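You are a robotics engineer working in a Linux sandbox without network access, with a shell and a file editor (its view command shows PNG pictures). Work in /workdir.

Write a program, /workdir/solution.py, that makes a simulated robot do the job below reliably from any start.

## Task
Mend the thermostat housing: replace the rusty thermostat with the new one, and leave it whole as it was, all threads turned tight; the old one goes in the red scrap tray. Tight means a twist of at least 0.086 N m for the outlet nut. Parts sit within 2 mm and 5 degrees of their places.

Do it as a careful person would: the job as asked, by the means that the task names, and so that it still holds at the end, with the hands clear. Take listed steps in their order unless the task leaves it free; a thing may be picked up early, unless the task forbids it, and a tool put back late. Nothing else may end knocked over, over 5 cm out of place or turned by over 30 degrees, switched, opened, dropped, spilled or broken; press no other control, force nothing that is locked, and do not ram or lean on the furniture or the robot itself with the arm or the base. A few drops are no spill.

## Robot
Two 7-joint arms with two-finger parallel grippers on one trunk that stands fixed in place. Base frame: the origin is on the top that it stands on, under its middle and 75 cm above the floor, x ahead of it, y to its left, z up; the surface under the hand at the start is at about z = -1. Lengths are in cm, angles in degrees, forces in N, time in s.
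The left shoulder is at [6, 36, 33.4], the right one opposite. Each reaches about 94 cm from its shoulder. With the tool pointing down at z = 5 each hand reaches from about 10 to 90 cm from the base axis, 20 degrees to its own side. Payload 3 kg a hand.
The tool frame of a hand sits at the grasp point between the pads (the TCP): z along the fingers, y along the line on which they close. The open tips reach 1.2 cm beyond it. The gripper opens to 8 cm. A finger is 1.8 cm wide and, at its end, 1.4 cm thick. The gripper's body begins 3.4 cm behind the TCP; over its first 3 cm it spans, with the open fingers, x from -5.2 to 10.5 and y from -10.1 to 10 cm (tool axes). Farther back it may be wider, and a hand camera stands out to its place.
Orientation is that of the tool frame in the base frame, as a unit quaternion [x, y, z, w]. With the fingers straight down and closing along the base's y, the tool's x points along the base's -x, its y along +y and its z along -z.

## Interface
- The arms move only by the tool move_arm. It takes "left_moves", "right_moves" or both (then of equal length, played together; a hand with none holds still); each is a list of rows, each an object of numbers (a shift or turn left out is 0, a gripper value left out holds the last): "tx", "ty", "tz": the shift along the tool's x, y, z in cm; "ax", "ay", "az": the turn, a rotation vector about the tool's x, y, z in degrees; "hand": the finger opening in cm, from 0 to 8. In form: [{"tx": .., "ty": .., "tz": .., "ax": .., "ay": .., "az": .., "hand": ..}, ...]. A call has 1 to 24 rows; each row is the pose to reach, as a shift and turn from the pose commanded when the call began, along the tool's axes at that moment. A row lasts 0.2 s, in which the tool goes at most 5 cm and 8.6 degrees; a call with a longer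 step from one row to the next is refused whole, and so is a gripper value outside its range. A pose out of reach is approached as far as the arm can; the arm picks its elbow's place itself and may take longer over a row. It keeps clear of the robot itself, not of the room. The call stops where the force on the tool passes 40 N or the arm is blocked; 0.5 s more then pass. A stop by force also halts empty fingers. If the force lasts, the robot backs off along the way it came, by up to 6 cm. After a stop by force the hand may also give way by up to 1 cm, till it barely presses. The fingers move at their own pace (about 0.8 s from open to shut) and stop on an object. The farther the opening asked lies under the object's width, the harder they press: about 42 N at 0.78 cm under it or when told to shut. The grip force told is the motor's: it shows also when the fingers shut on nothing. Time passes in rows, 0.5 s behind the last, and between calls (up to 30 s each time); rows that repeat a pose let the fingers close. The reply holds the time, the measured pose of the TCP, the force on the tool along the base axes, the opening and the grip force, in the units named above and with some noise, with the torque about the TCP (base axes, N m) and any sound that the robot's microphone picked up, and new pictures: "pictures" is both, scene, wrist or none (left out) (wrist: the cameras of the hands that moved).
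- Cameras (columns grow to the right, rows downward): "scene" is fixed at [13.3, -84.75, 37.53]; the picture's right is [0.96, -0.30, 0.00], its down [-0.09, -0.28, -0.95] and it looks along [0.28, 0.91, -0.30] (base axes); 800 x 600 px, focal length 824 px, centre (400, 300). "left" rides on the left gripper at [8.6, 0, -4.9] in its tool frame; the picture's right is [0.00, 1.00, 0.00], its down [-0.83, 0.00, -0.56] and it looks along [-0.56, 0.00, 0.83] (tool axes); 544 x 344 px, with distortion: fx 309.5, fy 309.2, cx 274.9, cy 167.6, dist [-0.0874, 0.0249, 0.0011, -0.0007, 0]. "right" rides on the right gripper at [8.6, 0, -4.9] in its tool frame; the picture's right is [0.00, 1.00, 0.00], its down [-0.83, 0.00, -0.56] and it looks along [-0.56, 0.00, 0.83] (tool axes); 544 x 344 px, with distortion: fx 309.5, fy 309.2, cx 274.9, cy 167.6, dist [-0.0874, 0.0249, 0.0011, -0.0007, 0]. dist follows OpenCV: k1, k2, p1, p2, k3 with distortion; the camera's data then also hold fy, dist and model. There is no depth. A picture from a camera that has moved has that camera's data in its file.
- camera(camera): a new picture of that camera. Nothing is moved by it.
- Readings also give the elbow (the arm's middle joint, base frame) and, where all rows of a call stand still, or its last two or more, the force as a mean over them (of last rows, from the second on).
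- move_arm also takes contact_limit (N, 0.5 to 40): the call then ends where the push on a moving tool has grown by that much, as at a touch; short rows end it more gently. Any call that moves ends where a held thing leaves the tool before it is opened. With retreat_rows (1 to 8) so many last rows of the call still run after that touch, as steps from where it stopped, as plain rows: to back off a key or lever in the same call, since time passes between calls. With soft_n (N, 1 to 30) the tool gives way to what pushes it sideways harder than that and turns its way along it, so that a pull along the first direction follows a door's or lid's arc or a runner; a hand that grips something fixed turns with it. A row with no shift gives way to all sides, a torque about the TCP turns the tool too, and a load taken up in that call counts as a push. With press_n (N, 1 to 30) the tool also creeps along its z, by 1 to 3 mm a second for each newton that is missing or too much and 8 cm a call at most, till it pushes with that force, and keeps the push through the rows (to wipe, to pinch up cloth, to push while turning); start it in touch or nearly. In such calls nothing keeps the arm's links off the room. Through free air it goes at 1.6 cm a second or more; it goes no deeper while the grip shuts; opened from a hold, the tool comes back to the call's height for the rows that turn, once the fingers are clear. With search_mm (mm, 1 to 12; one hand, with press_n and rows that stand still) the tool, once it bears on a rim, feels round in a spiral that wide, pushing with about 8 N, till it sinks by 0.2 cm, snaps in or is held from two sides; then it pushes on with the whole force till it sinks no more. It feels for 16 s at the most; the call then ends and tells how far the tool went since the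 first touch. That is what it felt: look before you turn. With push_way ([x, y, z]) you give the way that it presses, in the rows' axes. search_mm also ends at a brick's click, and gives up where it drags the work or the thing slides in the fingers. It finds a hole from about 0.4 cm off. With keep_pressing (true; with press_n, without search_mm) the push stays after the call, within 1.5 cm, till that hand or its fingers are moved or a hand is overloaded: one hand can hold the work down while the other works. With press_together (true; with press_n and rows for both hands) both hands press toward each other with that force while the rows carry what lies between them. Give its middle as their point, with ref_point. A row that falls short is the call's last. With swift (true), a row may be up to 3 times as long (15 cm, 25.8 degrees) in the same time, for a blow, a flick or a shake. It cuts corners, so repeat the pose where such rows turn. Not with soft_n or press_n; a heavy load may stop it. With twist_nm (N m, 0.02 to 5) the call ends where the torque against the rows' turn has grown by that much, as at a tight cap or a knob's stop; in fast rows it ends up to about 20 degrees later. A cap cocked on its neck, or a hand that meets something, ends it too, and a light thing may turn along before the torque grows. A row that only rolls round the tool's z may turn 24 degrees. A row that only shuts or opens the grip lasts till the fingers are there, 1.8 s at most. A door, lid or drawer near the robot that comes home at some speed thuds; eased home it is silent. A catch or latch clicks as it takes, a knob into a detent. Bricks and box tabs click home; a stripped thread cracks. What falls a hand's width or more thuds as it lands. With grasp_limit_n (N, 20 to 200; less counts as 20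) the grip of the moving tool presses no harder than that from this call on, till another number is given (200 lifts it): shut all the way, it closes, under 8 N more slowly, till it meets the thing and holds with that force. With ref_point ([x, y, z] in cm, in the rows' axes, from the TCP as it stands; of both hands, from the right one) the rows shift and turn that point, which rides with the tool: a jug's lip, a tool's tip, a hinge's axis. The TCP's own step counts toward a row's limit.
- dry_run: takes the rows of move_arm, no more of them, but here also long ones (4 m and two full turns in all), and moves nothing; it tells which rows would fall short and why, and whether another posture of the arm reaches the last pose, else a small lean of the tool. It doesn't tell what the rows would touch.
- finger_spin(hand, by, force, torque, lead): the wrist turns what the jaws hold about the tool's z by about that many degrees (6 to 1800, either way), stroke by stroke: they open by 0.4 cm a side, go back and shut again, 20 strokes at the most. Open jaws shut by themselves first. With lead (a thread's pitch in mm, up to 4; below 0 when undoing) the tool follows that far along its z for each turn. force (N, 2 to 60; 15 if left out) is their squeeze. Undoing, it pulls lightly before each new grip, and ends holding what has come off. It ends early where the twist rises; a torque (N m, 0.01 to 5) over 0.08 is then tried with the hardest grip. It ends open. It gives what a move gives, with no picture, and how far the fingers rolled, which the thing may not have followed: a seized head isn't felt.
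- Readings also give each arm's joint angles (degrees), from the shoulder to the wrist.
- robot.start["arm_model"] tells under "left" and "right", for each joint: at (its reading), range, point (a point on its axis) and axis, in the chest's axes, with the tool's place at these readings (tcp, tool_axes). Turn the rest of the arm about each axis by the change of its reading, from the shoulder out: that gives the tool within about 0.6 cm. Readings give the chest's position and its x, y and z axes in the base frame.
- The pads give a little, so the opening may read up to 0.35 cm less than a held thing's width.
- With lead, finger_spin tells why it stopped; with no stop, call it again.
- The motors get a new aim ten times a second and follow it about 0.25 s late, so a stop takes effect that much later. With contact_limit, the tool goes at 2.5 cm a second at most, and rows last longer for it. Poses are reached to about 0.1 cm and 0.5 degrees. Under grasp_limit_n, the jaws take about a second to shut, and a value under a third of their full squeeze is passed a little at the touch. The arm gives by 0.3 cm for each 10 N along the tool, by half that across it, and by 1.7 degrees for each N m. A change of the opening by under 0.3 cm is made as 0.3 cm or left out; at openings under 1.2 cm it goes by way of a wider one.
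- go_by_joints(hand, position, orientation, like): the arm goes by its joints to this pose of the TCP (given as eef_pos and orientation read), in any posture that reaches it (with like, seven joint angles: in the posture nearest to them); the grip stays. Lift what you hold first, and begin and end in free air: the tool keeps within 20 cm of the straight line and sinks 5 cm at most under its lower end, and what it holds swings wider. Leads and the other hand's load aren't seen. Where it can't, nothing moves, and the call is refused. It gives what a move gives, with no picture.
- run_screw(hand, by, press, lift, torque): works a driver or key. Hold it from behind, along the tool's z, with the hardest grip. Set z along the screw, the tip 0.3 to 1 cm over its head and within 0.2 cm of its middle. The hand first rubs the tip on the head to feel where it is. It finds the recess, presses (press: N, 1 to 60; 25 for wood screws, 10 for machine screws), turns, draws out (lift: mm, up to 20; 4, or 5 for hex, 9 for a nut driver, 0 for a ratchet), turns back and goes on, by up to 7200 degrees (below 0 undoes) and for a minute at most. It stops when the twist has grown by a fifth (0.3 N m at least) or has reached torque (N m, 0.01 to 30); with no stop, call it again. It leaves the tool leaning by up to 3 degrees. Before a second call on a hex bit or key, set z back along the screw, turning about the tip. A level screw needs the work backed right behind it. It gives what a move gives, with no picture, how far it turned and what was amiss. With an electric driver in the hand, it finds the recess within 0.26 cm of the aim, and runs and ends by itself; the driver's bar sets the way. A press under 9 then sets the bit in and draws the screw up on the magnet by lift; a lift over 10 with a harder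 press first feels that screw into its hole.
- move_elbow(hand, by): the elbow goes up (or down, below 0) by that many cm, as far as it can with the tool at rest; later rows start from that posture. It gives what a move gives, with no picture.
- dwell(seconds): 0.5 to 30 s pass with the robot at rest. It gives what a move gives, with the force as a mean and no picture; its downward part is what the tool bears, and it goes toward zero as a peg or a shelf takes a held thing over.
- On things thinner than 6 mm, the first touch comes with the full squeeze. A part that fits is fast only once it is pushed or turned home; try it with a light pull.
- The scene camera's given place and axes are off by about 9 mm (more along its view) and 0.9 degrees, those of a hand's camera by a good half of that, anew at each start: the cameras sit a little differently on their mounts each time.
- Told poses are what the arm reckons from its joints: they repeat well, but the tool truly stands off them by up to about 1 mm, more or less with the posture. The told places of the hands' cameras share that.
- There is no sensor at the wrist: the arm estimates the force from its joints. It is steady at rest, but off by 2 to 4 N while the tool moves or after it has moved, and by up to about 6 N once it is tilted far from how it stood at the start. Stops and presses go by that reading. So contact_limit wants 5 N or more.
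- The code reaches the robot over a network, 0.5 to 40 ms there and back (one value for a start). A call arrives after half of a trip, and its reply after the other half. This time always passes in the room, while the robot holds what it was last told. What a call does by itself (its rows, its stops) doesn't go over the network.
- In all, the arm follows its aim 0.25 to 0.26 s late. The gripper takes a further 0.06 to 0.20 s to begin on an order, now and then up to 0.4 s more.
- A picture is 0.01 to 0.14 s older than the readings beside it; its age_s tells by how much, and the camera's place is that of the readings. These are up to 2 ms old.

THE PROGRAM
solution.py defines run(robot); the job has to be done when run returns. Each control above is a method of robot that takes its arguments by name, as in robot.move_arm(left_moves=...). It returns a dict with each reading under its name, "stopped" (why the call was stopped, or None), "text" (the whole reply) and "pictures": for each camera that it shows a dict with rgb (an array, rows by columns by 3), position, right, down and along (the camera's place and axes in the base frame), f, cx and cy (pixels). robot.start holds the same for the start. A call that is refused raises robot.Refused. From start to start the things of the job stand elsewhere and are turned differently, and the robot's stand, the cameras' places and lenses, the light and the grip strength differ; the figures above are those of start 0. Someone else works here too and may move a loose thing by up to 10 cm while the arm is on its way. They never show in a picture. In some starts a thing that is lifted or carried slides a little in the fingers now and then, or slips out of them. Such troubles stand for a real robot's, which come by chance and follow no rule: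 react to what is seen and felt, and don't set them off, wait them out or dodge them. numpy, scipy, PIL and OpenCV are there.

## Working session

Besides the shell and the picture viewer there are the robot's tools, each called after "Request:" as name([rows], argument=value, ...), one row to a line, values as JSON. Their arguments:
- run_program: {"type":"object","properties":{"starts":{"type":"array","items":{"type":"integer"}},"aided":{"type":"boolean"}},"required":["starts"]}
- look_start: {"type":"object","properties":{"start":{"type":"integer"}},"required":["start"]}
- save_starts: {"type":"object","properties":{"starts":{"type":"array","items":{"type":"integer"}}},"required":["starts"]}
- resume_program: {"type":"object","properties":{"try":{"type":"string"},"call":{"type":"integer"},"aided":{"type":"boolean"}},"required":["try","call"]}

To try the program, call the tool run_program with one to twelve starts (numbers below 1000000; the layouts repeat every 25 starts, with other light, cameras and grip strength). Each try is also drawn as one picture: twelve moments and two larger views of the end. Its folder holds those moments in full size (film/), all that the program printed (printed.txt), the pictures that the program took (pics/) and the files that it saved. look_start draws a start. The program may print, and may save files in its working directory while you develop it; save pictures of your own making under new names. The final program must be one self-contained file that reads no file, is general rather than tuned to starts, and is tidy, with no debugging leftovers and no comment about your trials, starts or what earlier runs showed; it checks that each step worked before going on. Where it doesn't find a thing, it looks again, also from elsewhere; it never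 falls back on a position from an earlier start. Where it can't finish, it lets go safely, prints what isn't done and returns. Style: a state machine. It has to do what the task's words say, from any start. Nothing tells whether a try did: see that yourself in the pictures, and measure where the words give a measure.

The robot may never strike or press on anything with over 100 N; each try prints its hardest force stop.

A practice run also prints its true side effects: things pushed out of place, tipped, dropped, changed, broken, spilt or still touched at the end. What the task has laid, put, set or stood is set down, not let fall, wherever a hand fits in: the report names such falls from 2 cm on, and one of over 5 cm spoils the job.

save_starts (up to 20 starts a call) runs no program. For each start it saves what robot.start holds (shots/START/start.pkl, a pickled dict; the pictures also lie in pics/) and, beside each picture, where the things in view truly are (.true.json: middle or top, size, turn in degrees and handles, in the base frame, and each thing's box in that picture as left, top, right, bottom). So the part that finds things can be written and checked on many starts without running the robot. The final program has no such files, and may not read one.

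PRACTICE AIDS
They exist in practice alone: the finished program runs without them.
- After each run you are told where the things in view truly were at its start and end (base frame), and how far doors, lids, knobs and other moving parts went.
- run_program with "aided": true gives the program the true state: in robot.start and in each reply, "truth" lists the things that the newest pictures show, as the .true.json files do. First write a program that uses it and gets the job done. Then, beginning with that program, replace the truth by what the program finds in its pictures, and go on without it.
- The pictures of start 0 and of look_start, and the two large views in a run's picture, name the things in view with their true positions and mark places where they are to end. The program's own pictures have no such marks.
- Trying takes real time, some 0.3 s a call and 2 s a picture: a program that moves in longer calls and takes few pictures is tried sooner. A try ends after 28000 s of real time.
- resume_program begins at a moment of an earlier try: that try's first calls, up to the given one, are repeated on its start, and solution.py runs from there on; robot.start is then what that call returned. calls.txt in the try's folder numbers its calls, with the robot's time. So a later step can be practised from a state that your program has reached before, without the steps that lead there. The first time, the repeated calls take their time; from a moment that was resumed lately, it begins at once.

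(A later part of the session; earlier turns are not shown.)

```bash
cd /workdir && cat src/a_head.py src/b_kin.py src/c_arm.py
```

```text
"""Replace the rusty thermostat of a thermostat housing.

Lengths are in cm and angles in degrees. A tool pose is (x, y, z, yaw, tilt): the fingers point down at tilt 0,
the hand camera looks along the yaw, and the tilt is about the line on which the fingers close.
"""
from collections import Counter, namedtuple
from contextlib import suppress
from enum import Enum, auto
from functools import cache
from itertools import product

import cv2
import numpy as np
from scipy import ndimage
from scipy.spatial import ConvexHull
from scipy.spatial.transform import Rotation


# ---------------------------------------------------------------- the robot's shape

SIDES = {'left': 1.0, 'right': -1.0}
SHOULDER = (6.0, 36.0)
# The frame of each link in that of the one before, from its two offsets and the cosine and sine of its twist.
LINKS = np.array([[(1, 0, 0, a), (0, c, -s, -s * d), (0, s, c, c * d), (0, 0, 0, 1)] for a, d, c, s in [
    (0, 33.4, 1, 0), (0, 0, 0, -1), (0, 31.6, 0, 1), (8.25, 0, 0, 1), (-8.25, 38.4, 0, -1), (0, 0, 0, 1),
    (8.8, 20.7, 0, 1)]])
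JOINT_SIGN = np.array([1, 1, 1, -1, 1, -1, 1.0])
JOINT_ZERO = np.array([0, 0, 0, 0, 0, 180, 180.0])
# The sixth joint is kept above zero, where the wrist would flip over.
JOINT_LOW = np.array([-164, -99, -164, 6, -164, 0, -209.0])
JOINT_HIGH = np.array([164, 99, 164, 174, 164, 179, 119.0])
# Capsules as (link, one end, other end, radius); link 7 is the tool frame.
ARM_CAPSULES = [
    (0, (-10, 0, 0), (-2, 0, 1), 9.5), (0, (0, 0, 6), (0, 0, 20), 6.8),
    (1, (0, -1, -10), (0, -5, 0), 6.0), (1, (0, -7, 0), (0, 7, 0), 6.0),
    (2, (0, 0, 5), (0, -10, 1), 6.0), (2, (0, -12, 0), (0, -22, 0), 6.0),
    (3, (1, 0, -7), (8.25, 4, 0), 5.6), (4, (0, 0, -5.5), (0, 0, 5.5), 5.5), (4, (0, 0, 4), (-8.25, 8, 0), 5.6),
    (5, (0, 0, -28), (0, 0, -21), 5.6), (5, (0, 3, -18), (0, 5, -16), 4.5), (5, (0, 8, -13), (0, 9, -5), 3.2),
    (5, (0, 8, 0), (0, 0, 0), 4.8), (6, (4, 0, 0), (8.8, 0, 0), 4.8), (6, (8.8, 4, 0), (8.8, -6, 0), 4.6),
    (7, (3, 0, -12.5), (6, 0, -12.5), 3.0), (7, (0, -7.7, -9.2), (0, 7.7, -9.2), 3.0),
    (7, (0, -8, -5.6), (0, 8, -5.6), 2.3), (7, (8.7, 0, -5.3), (8.7, 0, -5.3), 2.0),
    (7, (-4, -1.2, -5.9), (-4, 1.2, -5.9), 1.9), (7, (-3.6, 0, -9), (-3.6, 0, -9), 2.4)]
MAST_CAPSULES = [((0, 0, 1), (0, 0, 5), 5.0), ((-8, 0, 10), (4.3, 0, 10), 2.8), ((0, 0, 11), (-14, 0, 80), 1.8)]
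# Balls that fill a finger, as (distance from its pad, place along the tool).
FINGER_BALLS, FINGER_RADIUS = ((0.6, 0.0), (1.3, -1.3), (1.3, -2.6)), 1.0
ARMS_APART = 2.5


def heading(angle):
    """The level unit vector(s) at this angle from the base's x."""
    angle = np.radians(angle)
    return np.stack([np.cos(angle), np.sin(angle)], -1)


def bearing(vector):
    return np.degrees(np.arctan2(vector[..., 1], vector[..., 0]))


def wrap(angle, period=360.0):
    return (angle + period / 2) % period - period / 2


def turn_z(angle):
    c, s = heading(angle)
    return np.array([[c, -s, 0], [s, c, 0], [0, 0, 1.0]])


def tool_axes(pose):
    """Rotation matrices of tool poses."""
    pose = np.asarray(pose, float)
    yaw, tilt = np.radians(pose[..., 3]), np.radians(pose[..., 4])
    c, s, ct, st = np.cos(yaw), np.sin(yaw), np.cos(tilt), np.sin(tilt)
    return np.stack([np.stack([-c * ct, -s * ct, st], -1), np.stack([-s, c, 0 * c], -1),
                     np.stack([-c * st, -s * st, -ct], -1)], -1)


def pose_of(frame):
    """The tool pose nearest to a frame."""
    return np.array([*frame[:3, 3], bearing(frame[:, 1]) - 90, np.degrees(np.arctan2(frame[2, 0], -frame[2, 2]))])


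def link_frames(joints, side):
    """Frames of the links 0 to 7 for any batch of joint angles. The left arm is the right one's mirror image."""
    angles = np.radians(np.asarray(joints) * JOINT_SIGN + JOINT_ZERO)[..., None]
    steps = np.tile(LINKS, (*angles.shape[:-2], 1, 1, 1))
    steps[..., 0] = np.cos(angles) * LINKS[..., 0] + np.sin(angles) * LINKS[..., 1]
    steps[..., 1] = np.cos(angles) * LINKS[..., 1] - np.sin(angles) * LINKS[..., 0]
    frames = [np.zeros_like(steps[..., 0, :, :]) + np.diag([1, -SIDES[side], 1, 1])]
    frames[0][..., :2, 3] = SHOULDER[0], SIDES[side] * SHOULDER[1]
    for i in range(len(LINKS)):
        frames.append(frames[-1] @ steps[..., i, :, :])
    frames[-1] = frames[-1] * [1, -SIDES[side], 1, 1]
    return np.stack(frames, -3)


def roll_out(joints, paths, side):
    """Joint angles along each of a batch of tool paths, and how far the tool falls short on them."""
    joints = np.tile(np.asarray(joints, float), (len(paths), 1))
    wanted = tool_axes(paths)
    track, short = [], []
    for k in range(paths.shape[1]):
        for attempt in range(3):
            frames = link_frames(joints, side)
            tool = frames[:, 7]
            turn = 0.5 * np.cross(tool[:, :3, :3], wanted[:, k], axis=1).sum(2)
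            error = np.concatenate([(paths[:, k, :3] - tool[:, :3, 3]) / 30, turn], 1)
            if attempt == 2:
                break
            axes = frames[:, 1:, :3, 2] * (-SIDES[side] * JOINT_SIGN)[:, None]
            levers = np.cross(axes, tool[:, None, :3, 3] - frames[:, 1:, :3, 3]) / 30
            columns = np.concatenate([levers, axes], 2)
            gram = columns.transpose(0, 2, 1) @ columns + 1e-3 * np.eye(6)
            step = np.degrees(columns @ np.linalg.solve(gram, error[..., None]))[..., 0]
            joints = np.clip(joints + np.clip(step, -25, 25), JOINT_LOW, JOINT_HIGH)
        track.append(joints)
        short.append(30 * np.linalg.norm(error, axis=1))
    return np.stack(track, 1), np.stack(short, 1)


def capsule_balls(capsules):
    """Rows of (link, x, y, z, radius) that fill the capsules."""
    balls = []
    for link, a, b, radius in capsules:
        count = 1 + int(np.ceil(np.linalg.norm(np.subtract(a, b)) / (1.3 * radius)))
        balls += [(link, *point, radius) for point in np.linspace(a, b, count)]
    return np.array(balls)


ARM_BALLS = capsule_balls([c for c in ARM_CAPSULES if c[0] >= 3])


def ball_centres(frames):
    own = frames[..., ARM_BALLS[:, 0].astype(int), :3, :]
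    return np.einsum('...nij,nj->...ni', own[..., :3], ARM_BALLS[:, 1:4]) + own[..., 3]


def placed_capsules(joints, side, last_link=7):
    frames = link_frames(joints, side)
    return [(frames[link, :3] @ (*a, 1), frames[link, :3] @ (*b, 1), radius)
            for link, a, b, radius in ARM_CAPSULES if link <= last_link]


def capsule_distance(points, capsules):
    """Distance from each point to the nearest of the capsules."""
    columns = np.float32(points.reshape(-1, 3).T.copy())
    nearest = np.inf
    for a, b, radius in capsules:
        along, offset = np.float32(np.subtract(b, a)), columns - np.float32(a)[:, None]
        offset -= along[:, None] * np.clip(along @ offset / (along @ along + 1e-9), 0, 1)
        nearest = np.minimum(nearest, np.sqrt((offset * offset).sum(0)) - radius)
    return nearest.reshape(points.shape[:-1])


def self_clearance(track, side, other_joints):
    """How far an arm stays from the mast, the other arm and its own column."""
    other = 'left' if side == 'right' else 'right'
    frames = link_frames(track, side)
    centres = ball_centres(frames)
    gaps = np.minimum(capsule_distance(centres, MAST_CAPSULES),
                      capsule_distance(centres, placed_capsules(other_joints, other)) - ARMS_APART) - ARM_BALLS[:, 4]
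    outer = ARM_BALLS[:, 0] >= 6
    own = capsule_distance(centres[..., outer, :], placed_capsules(np.zeros(7), side, 0))
    shoulder = frames[..., 1, :3, :]
    local = (centres[..., outer, :] - shoulder[..., None, :, 3]) @ shoulder[..., :3]
    own = np.minimum(own, capsule_distance(local, [c[1:] for c in ARM_CAPSULES if c[0] == 1]))
    return np.minimum(gaps.min(-1), (own - ARM_BALLS[outer, 4]).min(-1)), centres


# ---------------------------------------------------------------- driving one arm

class Trouble(Exception):
    """A step did not work."""


class OutOfReach(Trouble):
    """No hand gets to where a step needs it."""


class Bump(Trouble):
    """An arm has met something."""


def raised(pose, by):
    return np.add(pose, (0, 0, by, 0, 0))


def turned(pose, by):
    return np.add(pose, (0, 0, 0, by, 0))


def subdivide(path, step, turn):
    """The poses after the first one along a path, no more than step and turn apart."""
    poses = []
    for a, b in zip(path[:-1], path[1:]):
        change = np.subtract(b, a)
        count = max(np.linalg.norm(change[:3]) / step, np.linalg.norm(change[3:]) / turn)
        poses += list(np.linspace(a, b, 1 + max(1, int(np.ceil(count - 1e-6))))[1:])
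    return poses


class Arm:
    """One arm: its newest readings and the pose it was last told to take."""

    def __init__(self, robot, side):
        self.robot, self.side, self.sign = robot, side, SIDES[side]
        self.mount, self.calibrated, self.table_colour = np.zeros(6), False, None
        self.read(robot.start)
        self.adopt()

    def read(self, reply):
        self.reply = reply
        self.position = np.array(reply[self.side + '_eef_pos'])
        self.axes = Rotation.from_quat(reply[self.side + '_orientation']).as_matrix()
        self.frame = np.vstack([np.column_stack([self.axes, self.position]), (0, 0, 0, 1)])
        self.joints = np.array(reply[self.side + '_joint angles'])
        self.gap = reply[self.side + '_finger_gap']
        self.force = np.array(reply[self.side + '_wrist_force'])
        self.twist = reply[self.side + '_ft_torque'][2]
        return reply['stopped']

    def stands_at(self, pose, distance, angle):
        miss = Rotation.from_matrix(self.axes.T @ tool_axes(pose)).magnitude()
        return np.linalg.norm(self.position - pose[:3]) < distance and np.degrees(miss) < angle

    def adopt(self):
        """Go on from where the tool stands."""
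        self.aim = self.position, self.axes
        self.pose = pose_of(self.frame)

    def rows(self, poses):
        position, axes = self.aim
        rows, before = [], np.zeros(3)
        for pose in poses:
            turn = Rotation.from_matrix(axes.T @ tool_axes(pose)).as_rotvec(degrees=True)
            long_way = turn * (1 - 360 / max(np.linalg.norm(turn), 1e-9))
            before = min(turn, long_way, key=lambda option: np.linalg.norm(option - before))
            values = [*(axes.T @ (pose[:3] - position)), *before]
            rows.append(dict(zip(('tx', 'ty', 'tz', 'ax', 'ay', 'az'), (round(float(v), 4) for v in values))))
        return rows

    def play(self, poses, openings=None, **options):
        """Go through the poses, a row each. Returns why the arm stopped, or None."""
        for first in range(0, len(poses), 24):
            part = np.array(poses[first:first + 24])
            rows = self.rows(part)
            for row, opening in zip(rows, (openings or [])[first:]):
                row['hand'] = float(opening)
            stopped = self.read(self.robot.move_arm(**{self.side + '_moves': rows}, **options))
            if not stopped and not self.stands_at(part[-1], 1.5, 4.0):
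                stopped = 'fell short'
            if stopped:
                self.adopt()
                return stopped
            self.pose = part[-1]
            self.aim = self.pose[:3], tool_axes(self.pose)
        return None

    def go(self, *path, opening=None, step=3.0, turn=7.5, **options):
        """Go along a path by so many cm and degrees a row. Returns why the arm stopped, or None."""
        path = np.array([self.pose, *path])
        path[1:, 3] -= 360 * np.round((path[1, 3] - path[0, 3]) / 360)
        poses = subdivide(path, step, turn)
        return self.play(poses, None if opening is None else [opening] * len(poses), **options)

    def move(self, *path, **options):
        """Go along a path on which nothing is expected to stop the tool."""
        self.complain(self.go(*path, **options))

    def complain(self, stopped):
        if stopped:
            raise (Bump if 'force' in stopped else Trouble)(f'the {self.side} arm stopped: {stopped}')

    def lower(self, pose, step=0.5):
        """Go down to a pose slowly, ready to stop at a touch."""
        self.move(pose, step=step, contact_limit=14)

    def settle(self, pose, tolerance):
        """Go to a pose in free air and take out what the tool misses it by."""
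        self.move(pose, step=1.0)
        for _ in range(8):
            miss = self.position - pose[:3]
            if np.linalg.norm(miss * (1, 1, 0.4)) < tolerance and self.stands_at(pose, 1.0, 0.6):
                break
            self.aim = self.aim[0] + 0.6 * miss, self.aim[1] if self.stands_at(pose, 1.0, 0.6) else self.axes
            self.move(pose)

    def jaws(self, opening, limit=200):
        self.move(self.pose, opening=opening, grasp_limit_n=limit)
        return self.gap

    def reaches(self, path):
        try:
            reply = self.robot.dry_run(**{self.side + '_moves': self.rows(path)})
        except self.robot.Refused:
            return False
        return 'fall short' not in reply['text']

    def take_posture(self, joints):
        """Go to these joint angles through free air, in stages if they are far off."""
        for stage in np.linspace(self.joints, joints, 2 + int(abs(joints - self.joints)[:6].max() / 110))[1:]:
            tool = link_frames(stage, self.side)[7]
            stopped = self.read(self.robot.go_by_joints(
                hand=self.side, position=tool[:3, 3].tolist(), like=stage.tolist(),
                orientation=Rotation.from_matrix(tool[:3, :3]).as_quat().tolist()))
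            self.adopt()
            self.complain(stopped)
```

```bash
cd /workdir && cat src/d_solid.py src/e_parts.py src/f_see.py
```

```text
# ---------------------------------------------------------------- the things' shapes

def frame_at(position, yaw=0.0):
    frame = np.eye(4)
    frame[:3, :3], frame[:3, 3] = turn_z(yaw), position
    return frame


def nudge(change):
    """The frame of a shift and a rotation vector in radians."""
    frame = frame_at(change[:3])
    frame[:3, :3] = Rotation.from_rotvec(change[3:]).as_matrix()
    return frame


def carried(frame, points):
    return points @ frame[:3, :3].T + frame[:3, 3]


def within(frame, points):
    return (points - frame[:3, 3]) @ frame[:3, :3]


def angle_between(frame, other):
    return np.degrees(np.arccos(np.clip((np.trace(frame[:3, :3].T @ other[:3, :3]) - 1) / 2, -1, 1)))


class Solid:
    """A convex piece of one paint. Only the outline of a crisp one is measured."""

    def __init__(self, paint, corners, crisp=True):
        self.paint, self.corners, self.crisp = paint, np.asarray(corners, float), crisp
        self.faces = np.unique(ConvexHull(self.corners).equations.round(5), axis=0)
        self.centre = self.corners.mean(0)
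        self.radius = np.linalg.norm(self.corners - self.centre, axis=1).max()

    def distance(self, points):
        """At least how far the points are from the solid."""
        return (points @ self.faces[:, :3].T + self.faces[:, 3]).max(-1)

    def hit(self, origin, rays):
        """How far each unit ray goes before it meets the solid."""
        lengths = np.full(len(rays), np.inf)
        toward = self.centre - origin
        near = rays @ toward > np.sqrt(max(toward @ toward - self.radius ** 2, 0))
        if near.any():
            slope = rays[near] @ self.faces[:, :3].T + 1e-12
            reach = -(self.faces[:, :3] @ origin + self.faces[:, 3]) / slope
            enter, leave = np.where(slope < 0, reach, 0).max(1), np.where(slope > 0, reach, np.inf).min(1)
            lengths[near] = np.where(enter < leave, enter, np.inf)
        return lengths


def rings(profile, sides):
    around = heading(np.arange(sides) * 360 / sides)
    return np.concatenate([np.column_stack([radius * around, np.full(sides, z)]) for radius, z in profile])


def post(paint, *profile, at=(0, 0), sides=24, crisp=True):
    """An upright solid from (radius, height) pairs."""
    return Solid(paint, rings(profile, sides) + (*at, 0), crisp)


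def spout(paint, *profile, angle, height, crisp=True):
    """A level solid from (radius, distance from the middle) pairs."""
    return Solid(paint, carried(frame_at((0, 0, height), angle), rings(profile, 16)[:, [2, 1, 0]]), crisp)


def block(paint, xs, ys, zs, crisp=True):
    return Solid(paint, [(x, y, z) for x in xs for y in ys for z in zs], crisp)


BULK_WAYS = np.vstack([rings(heading(np.array([0, 27, 60])), 8), (0, 0, 1)])

# How high over a thing's bottom the fingertips stand, its width there, the jaws' opening, the angles that fit,
# and where beside the thing's axis they take it.
Grip = namedtuple('Grip', 'tips width opening yaws tilts beside',
                  defaults=[range(0, 360, 20), (0, -15, 15, -28, 30, 42, 52), (0, 0)])


class Thing:
    """Something rigid, the parts that it bears, and the frame in which it was last known to be."""

    def __init__(self, name, solids, frame=None, period=360, grip=None):
        self.name, self.own_solids, self.frame, self.period, self.grip = name, solids, frame, period, grip
        self.bear({})

    def bear(self, parts):
        """From now on it bears these parts, each in a frame relative to its own."""
        self.parts = parts
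        self.solids = self.own_solids + [Solid(solid.paint, carried(frame, solid.corners), solid.crisp)
                                         for part, frame in parts.items() for solid in part.solids]
        self.corners = np.vstack([solid.corners for solid in self.solids])
        self.radius = np.linalg.norm(self.corners[:, :2], axis=1).max()
        self.bulk = (self.corners @ BULK_WAYS.T).max(0)

    def distance(self, points, closely=-np.inf):
        """Roughly how far the points are from its bulk; those that are closely by it, from its very solids."""
        local = within(self.frame, points)
        distances = np.sqrt(local ** 2 @ np.ones(3)) - self.bulk.max()
        near = distances < 12
        distances[near] = (BULK_WAYS @ local[near].T - self.bulk[:, None]).max(0)
        close = distances < closely
        distances[close] = np.min([solid.distance(local[close]) for solid in self.solids], 0)
        return distances

    def covers(self, other):
        """Whether another thing that is no larger has its place within this one's footprint."""
        beneath = np.array([[*other.place[:2], self.place[2] + 0.2]])
        return other is not self and other.radius <= self.radius and self.distance(beneath)[0] < 0

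    @property
    def wide(self):
        return self.radius > 2

    @property
    def alike_all_round(self):
        return self.period <= 60

    @property
    def top(self):
        return carried(self.frame, self.corners)[:, 2].max()

    @property
    def place(self):
        return self.frame[:3, 3]

    @property
    def yaw(self):
        return bearing(self.frame[:, 0])

    @property
    def lean(self):
        return np.degrees(np.arccos(np.clip(self.frame[2, 2], -1, 1)))


def first_hits(things, origin, targets):
    """For the rays toward the targets: the solids that they may meet, which one each meets (-1: none), and where."""
    rays = targets - origin
    rays /= np.linalg.norm(rays, axis=1, keepdims=True)
    solids, lengths = [], [np.full(len(rays), 1e6)]
    for thing in things:
        local = within(thing.frame, origin), rays @ thing.frame[:3, :3]
        solids += thing.solids
        lengths += [solid.hit(*local) for solid in thing.solids]
    return solids, np.argmin(lengths, 0) - 1, origin + np.min(lengths, 0)[:, None] * rays


STUD_ANGLES = np.array([0.0, 120.0, 240.0])
STUDS = 5.0 * heading(STUD_ANGLES)
THERMOSTAT_SEAT, OUTLET_SEAT, NUT_SEAT, STUD_TOP = 2.2, 5.2, 7.2, 8.3
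PITCH, THREAD_FLATS = 0.125, 36
TRAY_FLOOR = 0.4
NUT_PINCH, NUT_SLACK = 1.1, 1.85
NUT_RESTS = (0, 98, 180)
ROUND = 1


def webs(paint, zs):
    corners = block(paint, (3.3, 4.3), (-0.3, 0.3), zs).corners
    return [Solid(paint, corners @ turn_z(angle).T, crisp=False) for angle in STUD_ANGLES]


def thermostat_solids(metal, rubber):
    return [post(metal, (1.4, 0), (1.4, 2.6), crisp=False), post(rubber, (2.7, 2.6), (2.7, 2.83), sides=36),
            post(metal, (2.37, 2.83), (2.37, 2.85), sides=36), post(metal, (1.0, 2.83), (1.0, 3.9), (0.82, 4.1))]


def tray_walls(distance, half_length, angles):
    corners = [(distance + radius * x, side * (half_length + radius * y), z)
               for radius, z in ((0.6, 0), (1.2, 3)) for x, y in heading([0, 30, 60]) for side in (1, -1)]
    return [Solid('red', corners @ turn_z(angle).T) for angle in angles]


def finger_solids(gap):
    solids = []
    for ys in np.outer([1, -1], gap / 2 + np.array([0, 0.4, 0.94, 1.43, 2.2])):
        solids += [block('black', (-0.87, 0.87), ys[:2], (-3, 1), crisp=False),
                   block('black', (-0.87, 0.87), ys[1:3], (-3, 1)), block('grey', (-0.87, 0.87), ys[2:4], (-0.6, 1)),
                   block('grey', (-1, 1), ys[2::2], (-3, -0.6), crisp=False)]
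    return solids


HOUSING = [block('black', (-4.4, 6.1), (-6.4, 6.4), (0, 0.6), crisp=False),
           block('grey', (-4.5, 6.2), (-6.5, 6.5), (0.6, 0.65)), post('grey', (3.47, 0.65), (3.47, 4.8), sides=36),
           *(Solid('grey', [(*3.47 * heading(first + angle), z) for angle in range(0, 61, 10) for z in (4.8, 5.2)])
             for first in range(0, 360, 60)),
           spout('grey', (1.41, 3), (1.41, 7.5), angle=180, height=2.8),
           spout('grey', (0.9, 3), (0.9, 8), angle=-60, height=2.8),
           spout('brass', (1.0, 3.3), (1.0, 4.6), angle=60, height=2.8, crisp=False),
           spout('green', (0.75, 4.6), (0.75, 6.62), angle=60, height=2.8), *webs('grey', (0.65, 4.8)),
           *(post('grey', (0.92, 0.65), (0.92, 5.2), at=stud) for stud in STUDS),
           *(post('grey', (0.39, 5.2), (0.39, 8.1), (0.26, STUD_TOP), at=stud, sides=16) for stud in STUDS)]
OUTLET = [post('black', (3.49, 0), (3.49, 0.6), sides=36), post('black', (2.45, 0.6), (2.45, 1.7)),
          post('black', (1.6, 1.7), (1.6, 5.5)), post('black', (1.71, 5.5), (1.59, 6)), *webs('black', (0, 1.2)),
          *(post('black', (0.92, 0), (0.92, 2), at=stud) for stud in STUDS)]
NUT = [post('brass', (0.8, 0), (0.85, 0.12)),
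       Solid('brass', np.vstack([rings([(0.75, 0.12), (0.75, 1.0)], 6), rings([(0.62, 1.1)], 18)]))]
TRAY = [block('red', (-6.6, 6.6), (-4.6, 4.6), (0, TRAY_FLOOR), crisp=False),
        *tray_walls(6.3, 4.3, (0, 180)), *tray_walls(4.3, 6.3, (90, 270))]
LEAFLET = [Solid('print', [(x, y, z) for y in (-21, 21) for x, z in ((0, 0), (0.3, 0), (13.6, 26.5))]),
           block('print', (0.3, 19.3), (-21, 21), (0, 0.3), crisp=False)]


# ---------------------------------------------------------------- seeing

# Mean and spread of log(red / green), log(blue / green) and log brightness, each relative to the blue table top.
PAINTS = {
    'table': ((0.0, 0.0, -0.1), (0.06, 0.055, 0.5)),
    'grey': ((0.20, -0.24, 0.45), (0.06, 0.07, 0.40)),
    'black': ((0.19, -0.20, -0.9), (0.08, 0.09, 0.45)),
    'brass': ((0.38, -0.85, 0.25), (0.08, 0.22, 0.5)),
    'rust': ((0.75, -0.7, -0.15), (0.18, 0.2, 0.5)),
    'green': ((-0.85, -0.85, 0.0), (0.35, 0.25, 0.5)),
    'red': ((1.4, -0.25, -0.4), (0.35, 0.15, 0.55))}
MIXES = {'print': {'grey': 1, 'black': 1}, 'rubber': {'grey': 0.5, 'black': 1}, 'brown': {'rust': 1, 'brass': 1}}
LOOKALIKES = {'grey': ('grey', 'rubber'), 'black': ('black', 'rubber'),
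              'brass': ('brass', 'brown'), 'brown': ('brass', 'brown')}
# Print differs from the floor and the walls by this much fine detail in its log brightness.
PRINT_DETAIL = 0.05
MOUNT_LEEWAY = np.array([0.4, 0.4, 0.8, 0.008, 0.008, 0.008])


class Picture:
    """A hand camera's picture, with the odds of each paint at each pixel."""

    def __init__(self, shot, arm, body):
        self.arm = arm
        self.told = frame_at(shot['position'])
        self.told[:3, :3] = np.column_stack([shot['right'], shot['down'], shot['along']])
        self.focus, self.centre = np.array([shot['f'], shot['fy']]), np.array([shot['cx'], shot['cy']])
        self.distortion = shot['dist']
        self.fingers = Thing('fingers', finger_solids(arm.gap), arm.frame)
        self.rgb = cv2.GaussianBlur(np.float32(shot['rgb']), (0, 0), 0.7)
        red, green, blue = np.moveaxis(np.log(self.rgb + 4), 2, 0)
        colour = np.stack([red - green, blue - green, (red + green + blue) / 3], -1)
        known = arm.table_colour
        blueness = np.percentile((blue - red)[green > 3.5], 88) if known is None else known[1] - known[0]
        bluish = (blue - red > blueness - 0.15) & (green > 3.5)
        if known is None or bluish.mean() > 0.03:
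            arm.table_colour = np.median(colour[bluish], 0)
        colour -= arm.table_colour
        odds = [(1 + (((colour - np.float32(mean)) / np.float32(spread)) ** 2).sum(2) / 8) ** -5.5 / np.prod(spread)
                for mean, spread in PAINTS.values()]
        self.odds = dict(zip(PAINTS, np.float32(odds / (sum(odds) + 1e-3))))
        for mix, shares in MIXES.items():
            self.odds[mix] = sum(share * self.odds[paint] for paint, share in shares.items())
        detail = abs(green - cv2.blur(green, (9, 9))) * cv2.erode(self.odds['print'], np.ones((9, 9)))
        self.odds['print'] *= np.clip(cv2.blur(detail, (61, 61)) / PRINT_DETAIL, 0, 1) ** 2
        self.clear = np.ones(self.rgb.shape[:2], np.float32)
        ball = rings([(0.5, -1), (1.1, -0.4), (1.1, 0.4), (0.5, 1)], 8)
        for a, b, radius in body:
            self.hide(np.vstack([a + radius * ball, b + radius * ball]))
        self.beside_robot = self.clear > 0
        for solid in self.fingers.solids:
            self.hide(carried(arm.frame, solid.corners * (1, 1, 1.3)))

    def hide(self, corners):
        corners = corners[within(self.frame, corners)[:, 2] > 1]
        if len(corners):
            cv2.fillConvexPoly(self.clear, cv2.convexHull(np.int32(self.pixels(corners))), 0)

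    def hide_thing(self, thing, paints=None):
        for solid in thing.solids:
            if paints is None or solid.paint in paints:
                self.hide(carried(thing.frame, solid.corners))

    @property
    def frame(self):
        return self.told @ nudge(self.arm.mount)

    def pixels(self, points):
        local = within(self.frame, points)
        x, y = np.moveaxis(local[..., :2] / np.maximum(local[..., 2:], 0.1), -1, 0)
        k1, k2, p1, p2, _ = self.distortion
        r2 = np.minimum(x * x + y * y, 2)
        scale = 1 + k1 * r2 + k2 * r2 * r2 + 2 * (p1 * np.clip(y, -2, 2) + p2 * np.clip(x, -2, 2))
        return np.stack([x * scale + p2 * r2, y * scale + p1 * r2], -1) * self.focus + self.centre

    def shows(self, points, margin=4):
        pixels = self.pixels(points)
        inside = np.clip(pixels, margin, np.subtract(self.rgb.shape[1::-1], 1 + margin))
        return (pixels == inside).all(-1) & self.beside_robot[np.int32(inside[..., 1]), np.int32(inside[..., 0])]

    def outline(self, thing, others, spacing):
        """Points on a thing's visible outline, the step of one pixel outward at each, and the paint inside."""
        camera = self.frame
        points, steps, owners = [np.zeros((0, 3))], [np.zeros((0, 3))], []
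        for index, solid in enumerate(thing.solids):
            corners = carried(thing.frame, solid.corners)
            local = within(camera, corners)
            if not solid.crisp or local[:, 2].min() < 0.5:
                continue
            flat = local[:, :2] / local[:, 2:] * self.focus
            hull = cv2.convexHull(np.float32(flat), returnPoints=False)[:, 0]
            after = np.roll(hull, -1)
            lengths = np.minimum(np.linalg.norm(flat[after] - flat[hull], axis=1), 600)
            along = np.interp(np.arange(0.5, lengths.sum(), spacing), np.r_[0, lengths.cumsum()], range(len(hull) + 1))
            edge = along.astype(int)
            tangents = corners[after[edge]] - corners[hull[edge]]
            found = corners[hull[edge]] + (along - edge)[:, None] * tangents
            outward = np.cross(tangents, found - camera[:3, 3])
            size = within(camera, found)[:, 2:] / self.focus[0]
            points.append(found)
            steps.append(size * outward / np.linalg.norm(outward, axis=1, keepdims=True))
            owners += [index] * len(found)
        points, steps, owners = np.concatenate(points), np.concatenate(steps), np.array(owners, int)
        seen = self.shows(points)
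        points, steps, owners = points[seen], steps[seen], owners[seen]
        targets = np.concatenate([points + offset * steps for offset in (-0.5, 0.5, 2.5)])
        solids, met, _ = first_hits([thing, *others], camera[:3, 3], targets)
        paints = np.array([solid.paint for solid in solids] + [''])
        inner, outer, beyond = met.reshape(3, -1)
        keep = (inner == owners) & (paints[outer] != paints[owners]) & (paints[beyond] == paints[outer])
        return points[keep], steps[keep], paints[owners[keep]]

    def edges(self, points, steps, paints, reach):
        """How many pixels outward of each outline point the picture has its edge, and how sure that is."""
        offsets = np.arange(-reach - 3, reach + 4)
        where = np.float32(self.pixels(points[:, None] + offsets[:, None] * steps[:, None]))
        colours = cv2.remap(self.rgb, where, None, cv2.INTER_LINEAR, borderMode=cv2.BORDER_REPLICATE)
        odds = np.zeros(where.shape[:2])
        for paint in set(paints):
            odds[paints == paint] = cv2.remap(self.odds[paint], where[paints == paint], None, cv2.INTER_LINEAR)
        slope = np.linalg.norm(colours[:, 3:-1] - colours[:, 1:-3], axis=2)
        before, here, after = slope[:, :-2], slope[:, 1:-1], slope[:, 2:]
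        inside, outside = np.maximum(odds[:, :-6], odds[:, 1:-5]), np.minimum(odds[:, 5:-1], odds[:, 6:])
        sure = (here > before) * (here >= after) * here / (here + 10) * np.clip(1.5 * (inside - outside), 0, 1)
        best = np.arange(len(points)), np.argmax(sure / (1 + (offsets[3:-3] / reach) ** 2), 1)
        shift = 0.5 * (after - before)[best] / np.maximum((2 * here - before - after)[best], 1e-3)
        return offsets[3:-3][best[1]] + np.clip(shift, -0.5, 0.5), sure[best]


def levers(frame, points, ways):
    """How far the points go along their ways for each shift and turn of a frame that carries them."""
    ways = ways @ frame[:3, :3]
    return np.hstack([ways, np.cross(within(frame, points), ways)])


def align(pictures, thing, others, freedom, yaw=0.0, calibrate=False, reaches=(10, 6, 4, 3, 2), lax=1.0):
    """Move a thing till its outline lies on the pictures' edges. Returns the share that does.

    The freedom is how far it may shift and turn, along level axes at the yaw. Calibrating also moves the camera.
    """
    arm = pictures[0].arm
    frame, pivot = thing.frame, frame_at(thing.place, yaw)
    leeway = np.r_[freedom[:3], np.radians(freedom[3:]), MOUNT_LEEWAY * calibrate]
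    change, share = np.r_[np.zeros(6), arm.mount * calibrate], 0.0
    for reach in reaches:
        rows, misses, weights, slack = [], [], [], []
        for picture in pictures:
            jobs = [(thing, [*others, picture.fingers], 1)] + [(picture.fingers, [], 0)] * calibrate
            for measured, hiding, moves in jobs:
                points, steps, paints = picture.outline(measured, hiding, 3.0)
                if len(points):
                    miss, sure = picture.edges(points, steps, paints, reach)
                    gain = steps / (steps ** 2).sum(1, keepdims=True)
                    rows.append(np.hstack([moves * levers(pivot, points, gain), -levers(picture.frame, points, gain)]))
                    misses.append(miss)
                    weights.append(sure)
                    slack.append(1.0 + 0.04 * np.linalg.norm(gain, axis=1))
        if sum(map(len, rows)) < 10:
            return 0.0
        rows, misses, weights = np.concatenate(rows), np.concatenate(misses), np.concatenate(weights)
        wanted, scaled, left = misses + rows @ change, rows * leeway, misses
        for scale in reach * np.array([1, 0.5, 0.3, 0.3]):
            weighted = scaled.T * weights / (1 + (left / scale) ** 2) ** 2 / 2.0
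            change = leeway * np.linalg.solve(weighted @ scaled + np.eye(12), weighted @ wanted)
            left = wanted - rows @ change
        share = np.mean((abs(left) < lax * np.concatenate(slack)) & (weights > 0.15))
        thing.frame = pivot @ nudge(change[:6]) @ np.linalg.inv(pivot) @ frame
        if calibrate:
            arm.mount = change[6:]
    return share


def plan_view(pictures, points, paints):
    """The odds of each paint at a grid of points, over all the pictures that show them."""
    total, count = [0.015] * len(paints), 0.1
    for picture in pictures:
        where = np.float32(picture.pixels(points))
        shown = cv2.remap(picture.clear, where, None, cv2.INTER_NEAREST)
        total = [known + shown * cv2.remap(picture.odds[paint], where, None, cv2.INTER_LINEAR)
                 for known, paint in zip(total, paints)]
        count = count + shown
    return [known / count for known in total]


def probes(thing, eye, ground):
    """Points on a thing and on the ground round it as seen from the eye, and their paints."""
    corners = carried(thing.frame, thing.corners)
    floor = corners[:, 2].min()
    shadow = (eye + (corners - eye) * (eye[2] - floor) / (eye[2] - corners[:, 2:]))[:, :2]
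    margin = 0.16 * np.ptp(shadow, axis=0)
    xs, ys = np.linspace(shadow.min(0) - margin, shadow.max(0) + margin, 30).T
    targets = np.stack([*np.meshgrid(xs, ys), np.full((30, 30), floor)], -1).reshape(-1, 3)
    solids, met, points = first_hits([thing], eye, targets)
    away, nearest = ndimage.distance_transform_edt(met.reshape(30, 30) < 0, return_indices=True)
    heights = points.reshape(30, 30, 3)[tuple(nearest)].reshape(-1, 3)[:, 2:]
    keep = (away.ravel() < 3.2) & (away.ravel() != 1)
    points = eye + (targets - eye) * (eye[2] - heights) / (eye[2] - floor)
    return points[keep], [solids[index].paint if index >= 0 else ground for index in met[keep]]


def likely_frames(pictures, thing, frames, span, cell, ground, count):
    """The best matches of a thing's paints among the frames, each shifted by up to span in x and y."""
    centre = frames[0][:3, 3]
    eye = pictures[0].frame[:3, 3] if len(pictures) == 1 else centre + (0, 0, 200)
    sets = [probes(Thing(thing.name, thing.solids, frame), eye, ground) for frame in frames]
    sets = [(np.int32(np.round((points - centre) / (cell, cell, 2 * cell))), paints) for points, paints in sets]
    pad = max(abs(cells[:, :2]).max() for cells, _ in sets)
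    half = np.int32(np.divide(span, cell))
    grid = np.stack(np.meshgrid(*(cell * np.arange(-n - pad, n + pad + 1) for n in half), 0, indexing='ij'), -1)
    wanted = {(level, paint) for cells, paints in sets for level, paint in zip(cells[:, 2], paints)}
    layers = {}
    for level in {level for level, _ in wanted}:
        keys = [key for key in wanted if key[0] == level]
        points = grid[:, :, 0] + centre + (0, 0, 2 * cell * level)
        layers.update(zip(keys, plan_view(pictures, points, [paint for _, paint in keys])))
    scores = []
    for cells, paints in sets:
        sums = {paint: np.zeros(2 * half + 1, np.float32) for paint in set(paints)}
        for (i, j, level), paint in zip(cells + (pad, pad, 0), paints):
            sums[paint] += layers[level, paint][i:i + 2 * half[0] + 1, j:j + 2 * half[1] + 1]
        scores.append(np.average([np.log(0.05 + total / paints.count(paint)) for paint, total in sums.items()], 0,
                                 [min(paints.count(paint), 8) for paint in sums]))
    scores, found = np.array(scores), []
    for _ in range(count):
        k, i, j = np.unravel_index(scores.argmax(), scores.shape)
        found.append((np.exp(scores[k, i, j]), frame_at((*cell * ((i, j) - half), 0)) @ frames[k]))
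        for layer, frame in zip(scores, frames):
            if angle_between(frame, frames[k]) < 35:
                cv2.circle(layer, (int(j), int(i)), int(0.6 * thing.radius / cell), -9, -1)
    return found


def spot(pictures, thing, frames, span, others, count, rise=0.0):
    """Put a thing where its paints and its outline match best, but not within another. Returns how well they do."""
    cell, reaches, results = 0.25 * thing.radius ** 0.5, np.geomspace(10 + thing.radius / 1.5, 3, 5, dtype=int), []
    for score, thing.frame in likely_frames(pictures, thing, frames, span, cell, 'table', count):
        if not results or score > 0.7 * results[0][1]:
            share = align(pictures, thing, others, (2, 2, rise, 0, 0, 10), reaches=reaches)
            if not any(other.covers(thing) for other in others):
                results.append((share * score, score, thing.frame))
    match, _, thing.frame = max(results, key=lambda result: result[0], default=(0, 0, frames[0]))
    return match


def likely_places(pictures, part, others, low, high):
    """The places in a box where the pictures show most of a part's paint that is not another thing's."""
    paint = part.solids[0].paint
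    for picture, thing in product(pictures, others):
        picture.hide_thing(thing, ('print', *LOOKALIKES[paint]))
    cell = 0.3 * part.radius ** 0.5
    grid = np.stack(np.meshgrid(*(np.arange(*ends, cell) for ends in zip(low, high)), indexing='ij'), -1)
    votes = np.prod([0.2 + plan_view([picture], grid.reshape(len(grid), -1, 3), [paint])[0] for picture in pictures], 0)
    votes = ndimage.gaussian_filter(votes.reshape(grid.shape[:3]), 0.4 * part.radius / cell, mode='constant')
    peaks = votes == ndimage.maximum_filter(votes, 5)
    return grid[peaks][np.argsort(-votes[peaks])[:30]]


def tumble(pictures, part, others, place, table):
    """Turn a part about a place into the way that it lies in the pictures. Returns how well it matches them."""
    place = (*place[:2], max(place[2], table + 0.4 * part.radius))
    leans, sway = (range(0, 181, 30), 20) if part.wide or place[2] > table + 1.5 else (NUT_RESTS, 2)

    def match(reaches, lax=1.0):
        share = align(pictures, part, others, (1, 1, 1, sway, sway, 20), reaches=reaches, lax=lax)
        return share * (carried(part.frame, part.corners)[:, 2].min() > table - 0.5)

    rough, fine = [], []
    for lean, roll in product(leans, range(0, part.period, 30)):
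        for way in np.linspace(0, 360, max(1, round(12 * heading(lean)[1])), endpoint=False):
            turn = frame_at(place, way) @ nudge([0, 0, 0, 0, np.radians(lean), 0]) @ frame_at(0, roll)
            part.frame = turn @ frame_at(-part.corners.mean(0))
            rough.append((match((16, 10, 6, 4)), part.frame))
    for _, part.frame in sorted(rough, key=lambda result: -result[0])[:10]:
        fine.append((match((6, 4, 3, 2, 2), lax=0.35), part.frame))
    _, part.frame = max(fine, key=lambda result: result[0])
    return match([2])


def seat_camera(pictures):
    """Find roughly how the camera sits on its mount, from the fingers that it shows."""
    arm, fingers = pictures[0].arm, pictures[0].fingers
    shifts = np.mgrid[-1.4:1.5:0.1, -1.4:1.5:0.1, -2.4:2.5:0.15].reshape(3, -1).T
    points, steps, paints = pictures[0].outline(fingers, [], 12)
    scores = np.zeros(len(shifts))
    for point, step, paint in zip(points, steps, paints):
        moved = point - shifts @ pictures[0].frame[:3, :3].T
        where = np.float32(pictures[0].pixels(np.stack([moved - 3 * step, moved + 3 * step])))
        for picture in pictures:
            inside, outside = cv2.remap(picture.odds[paint], where, None, cv2.INTER_LINEAR, None, cv2.BORDER_REPLICATE)
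            scores += inside * (1.2 - outside)
    arm.mount = np.r_[arm.mount[:3] + shifts[scores.argmax()], np.zeros(3)]
```

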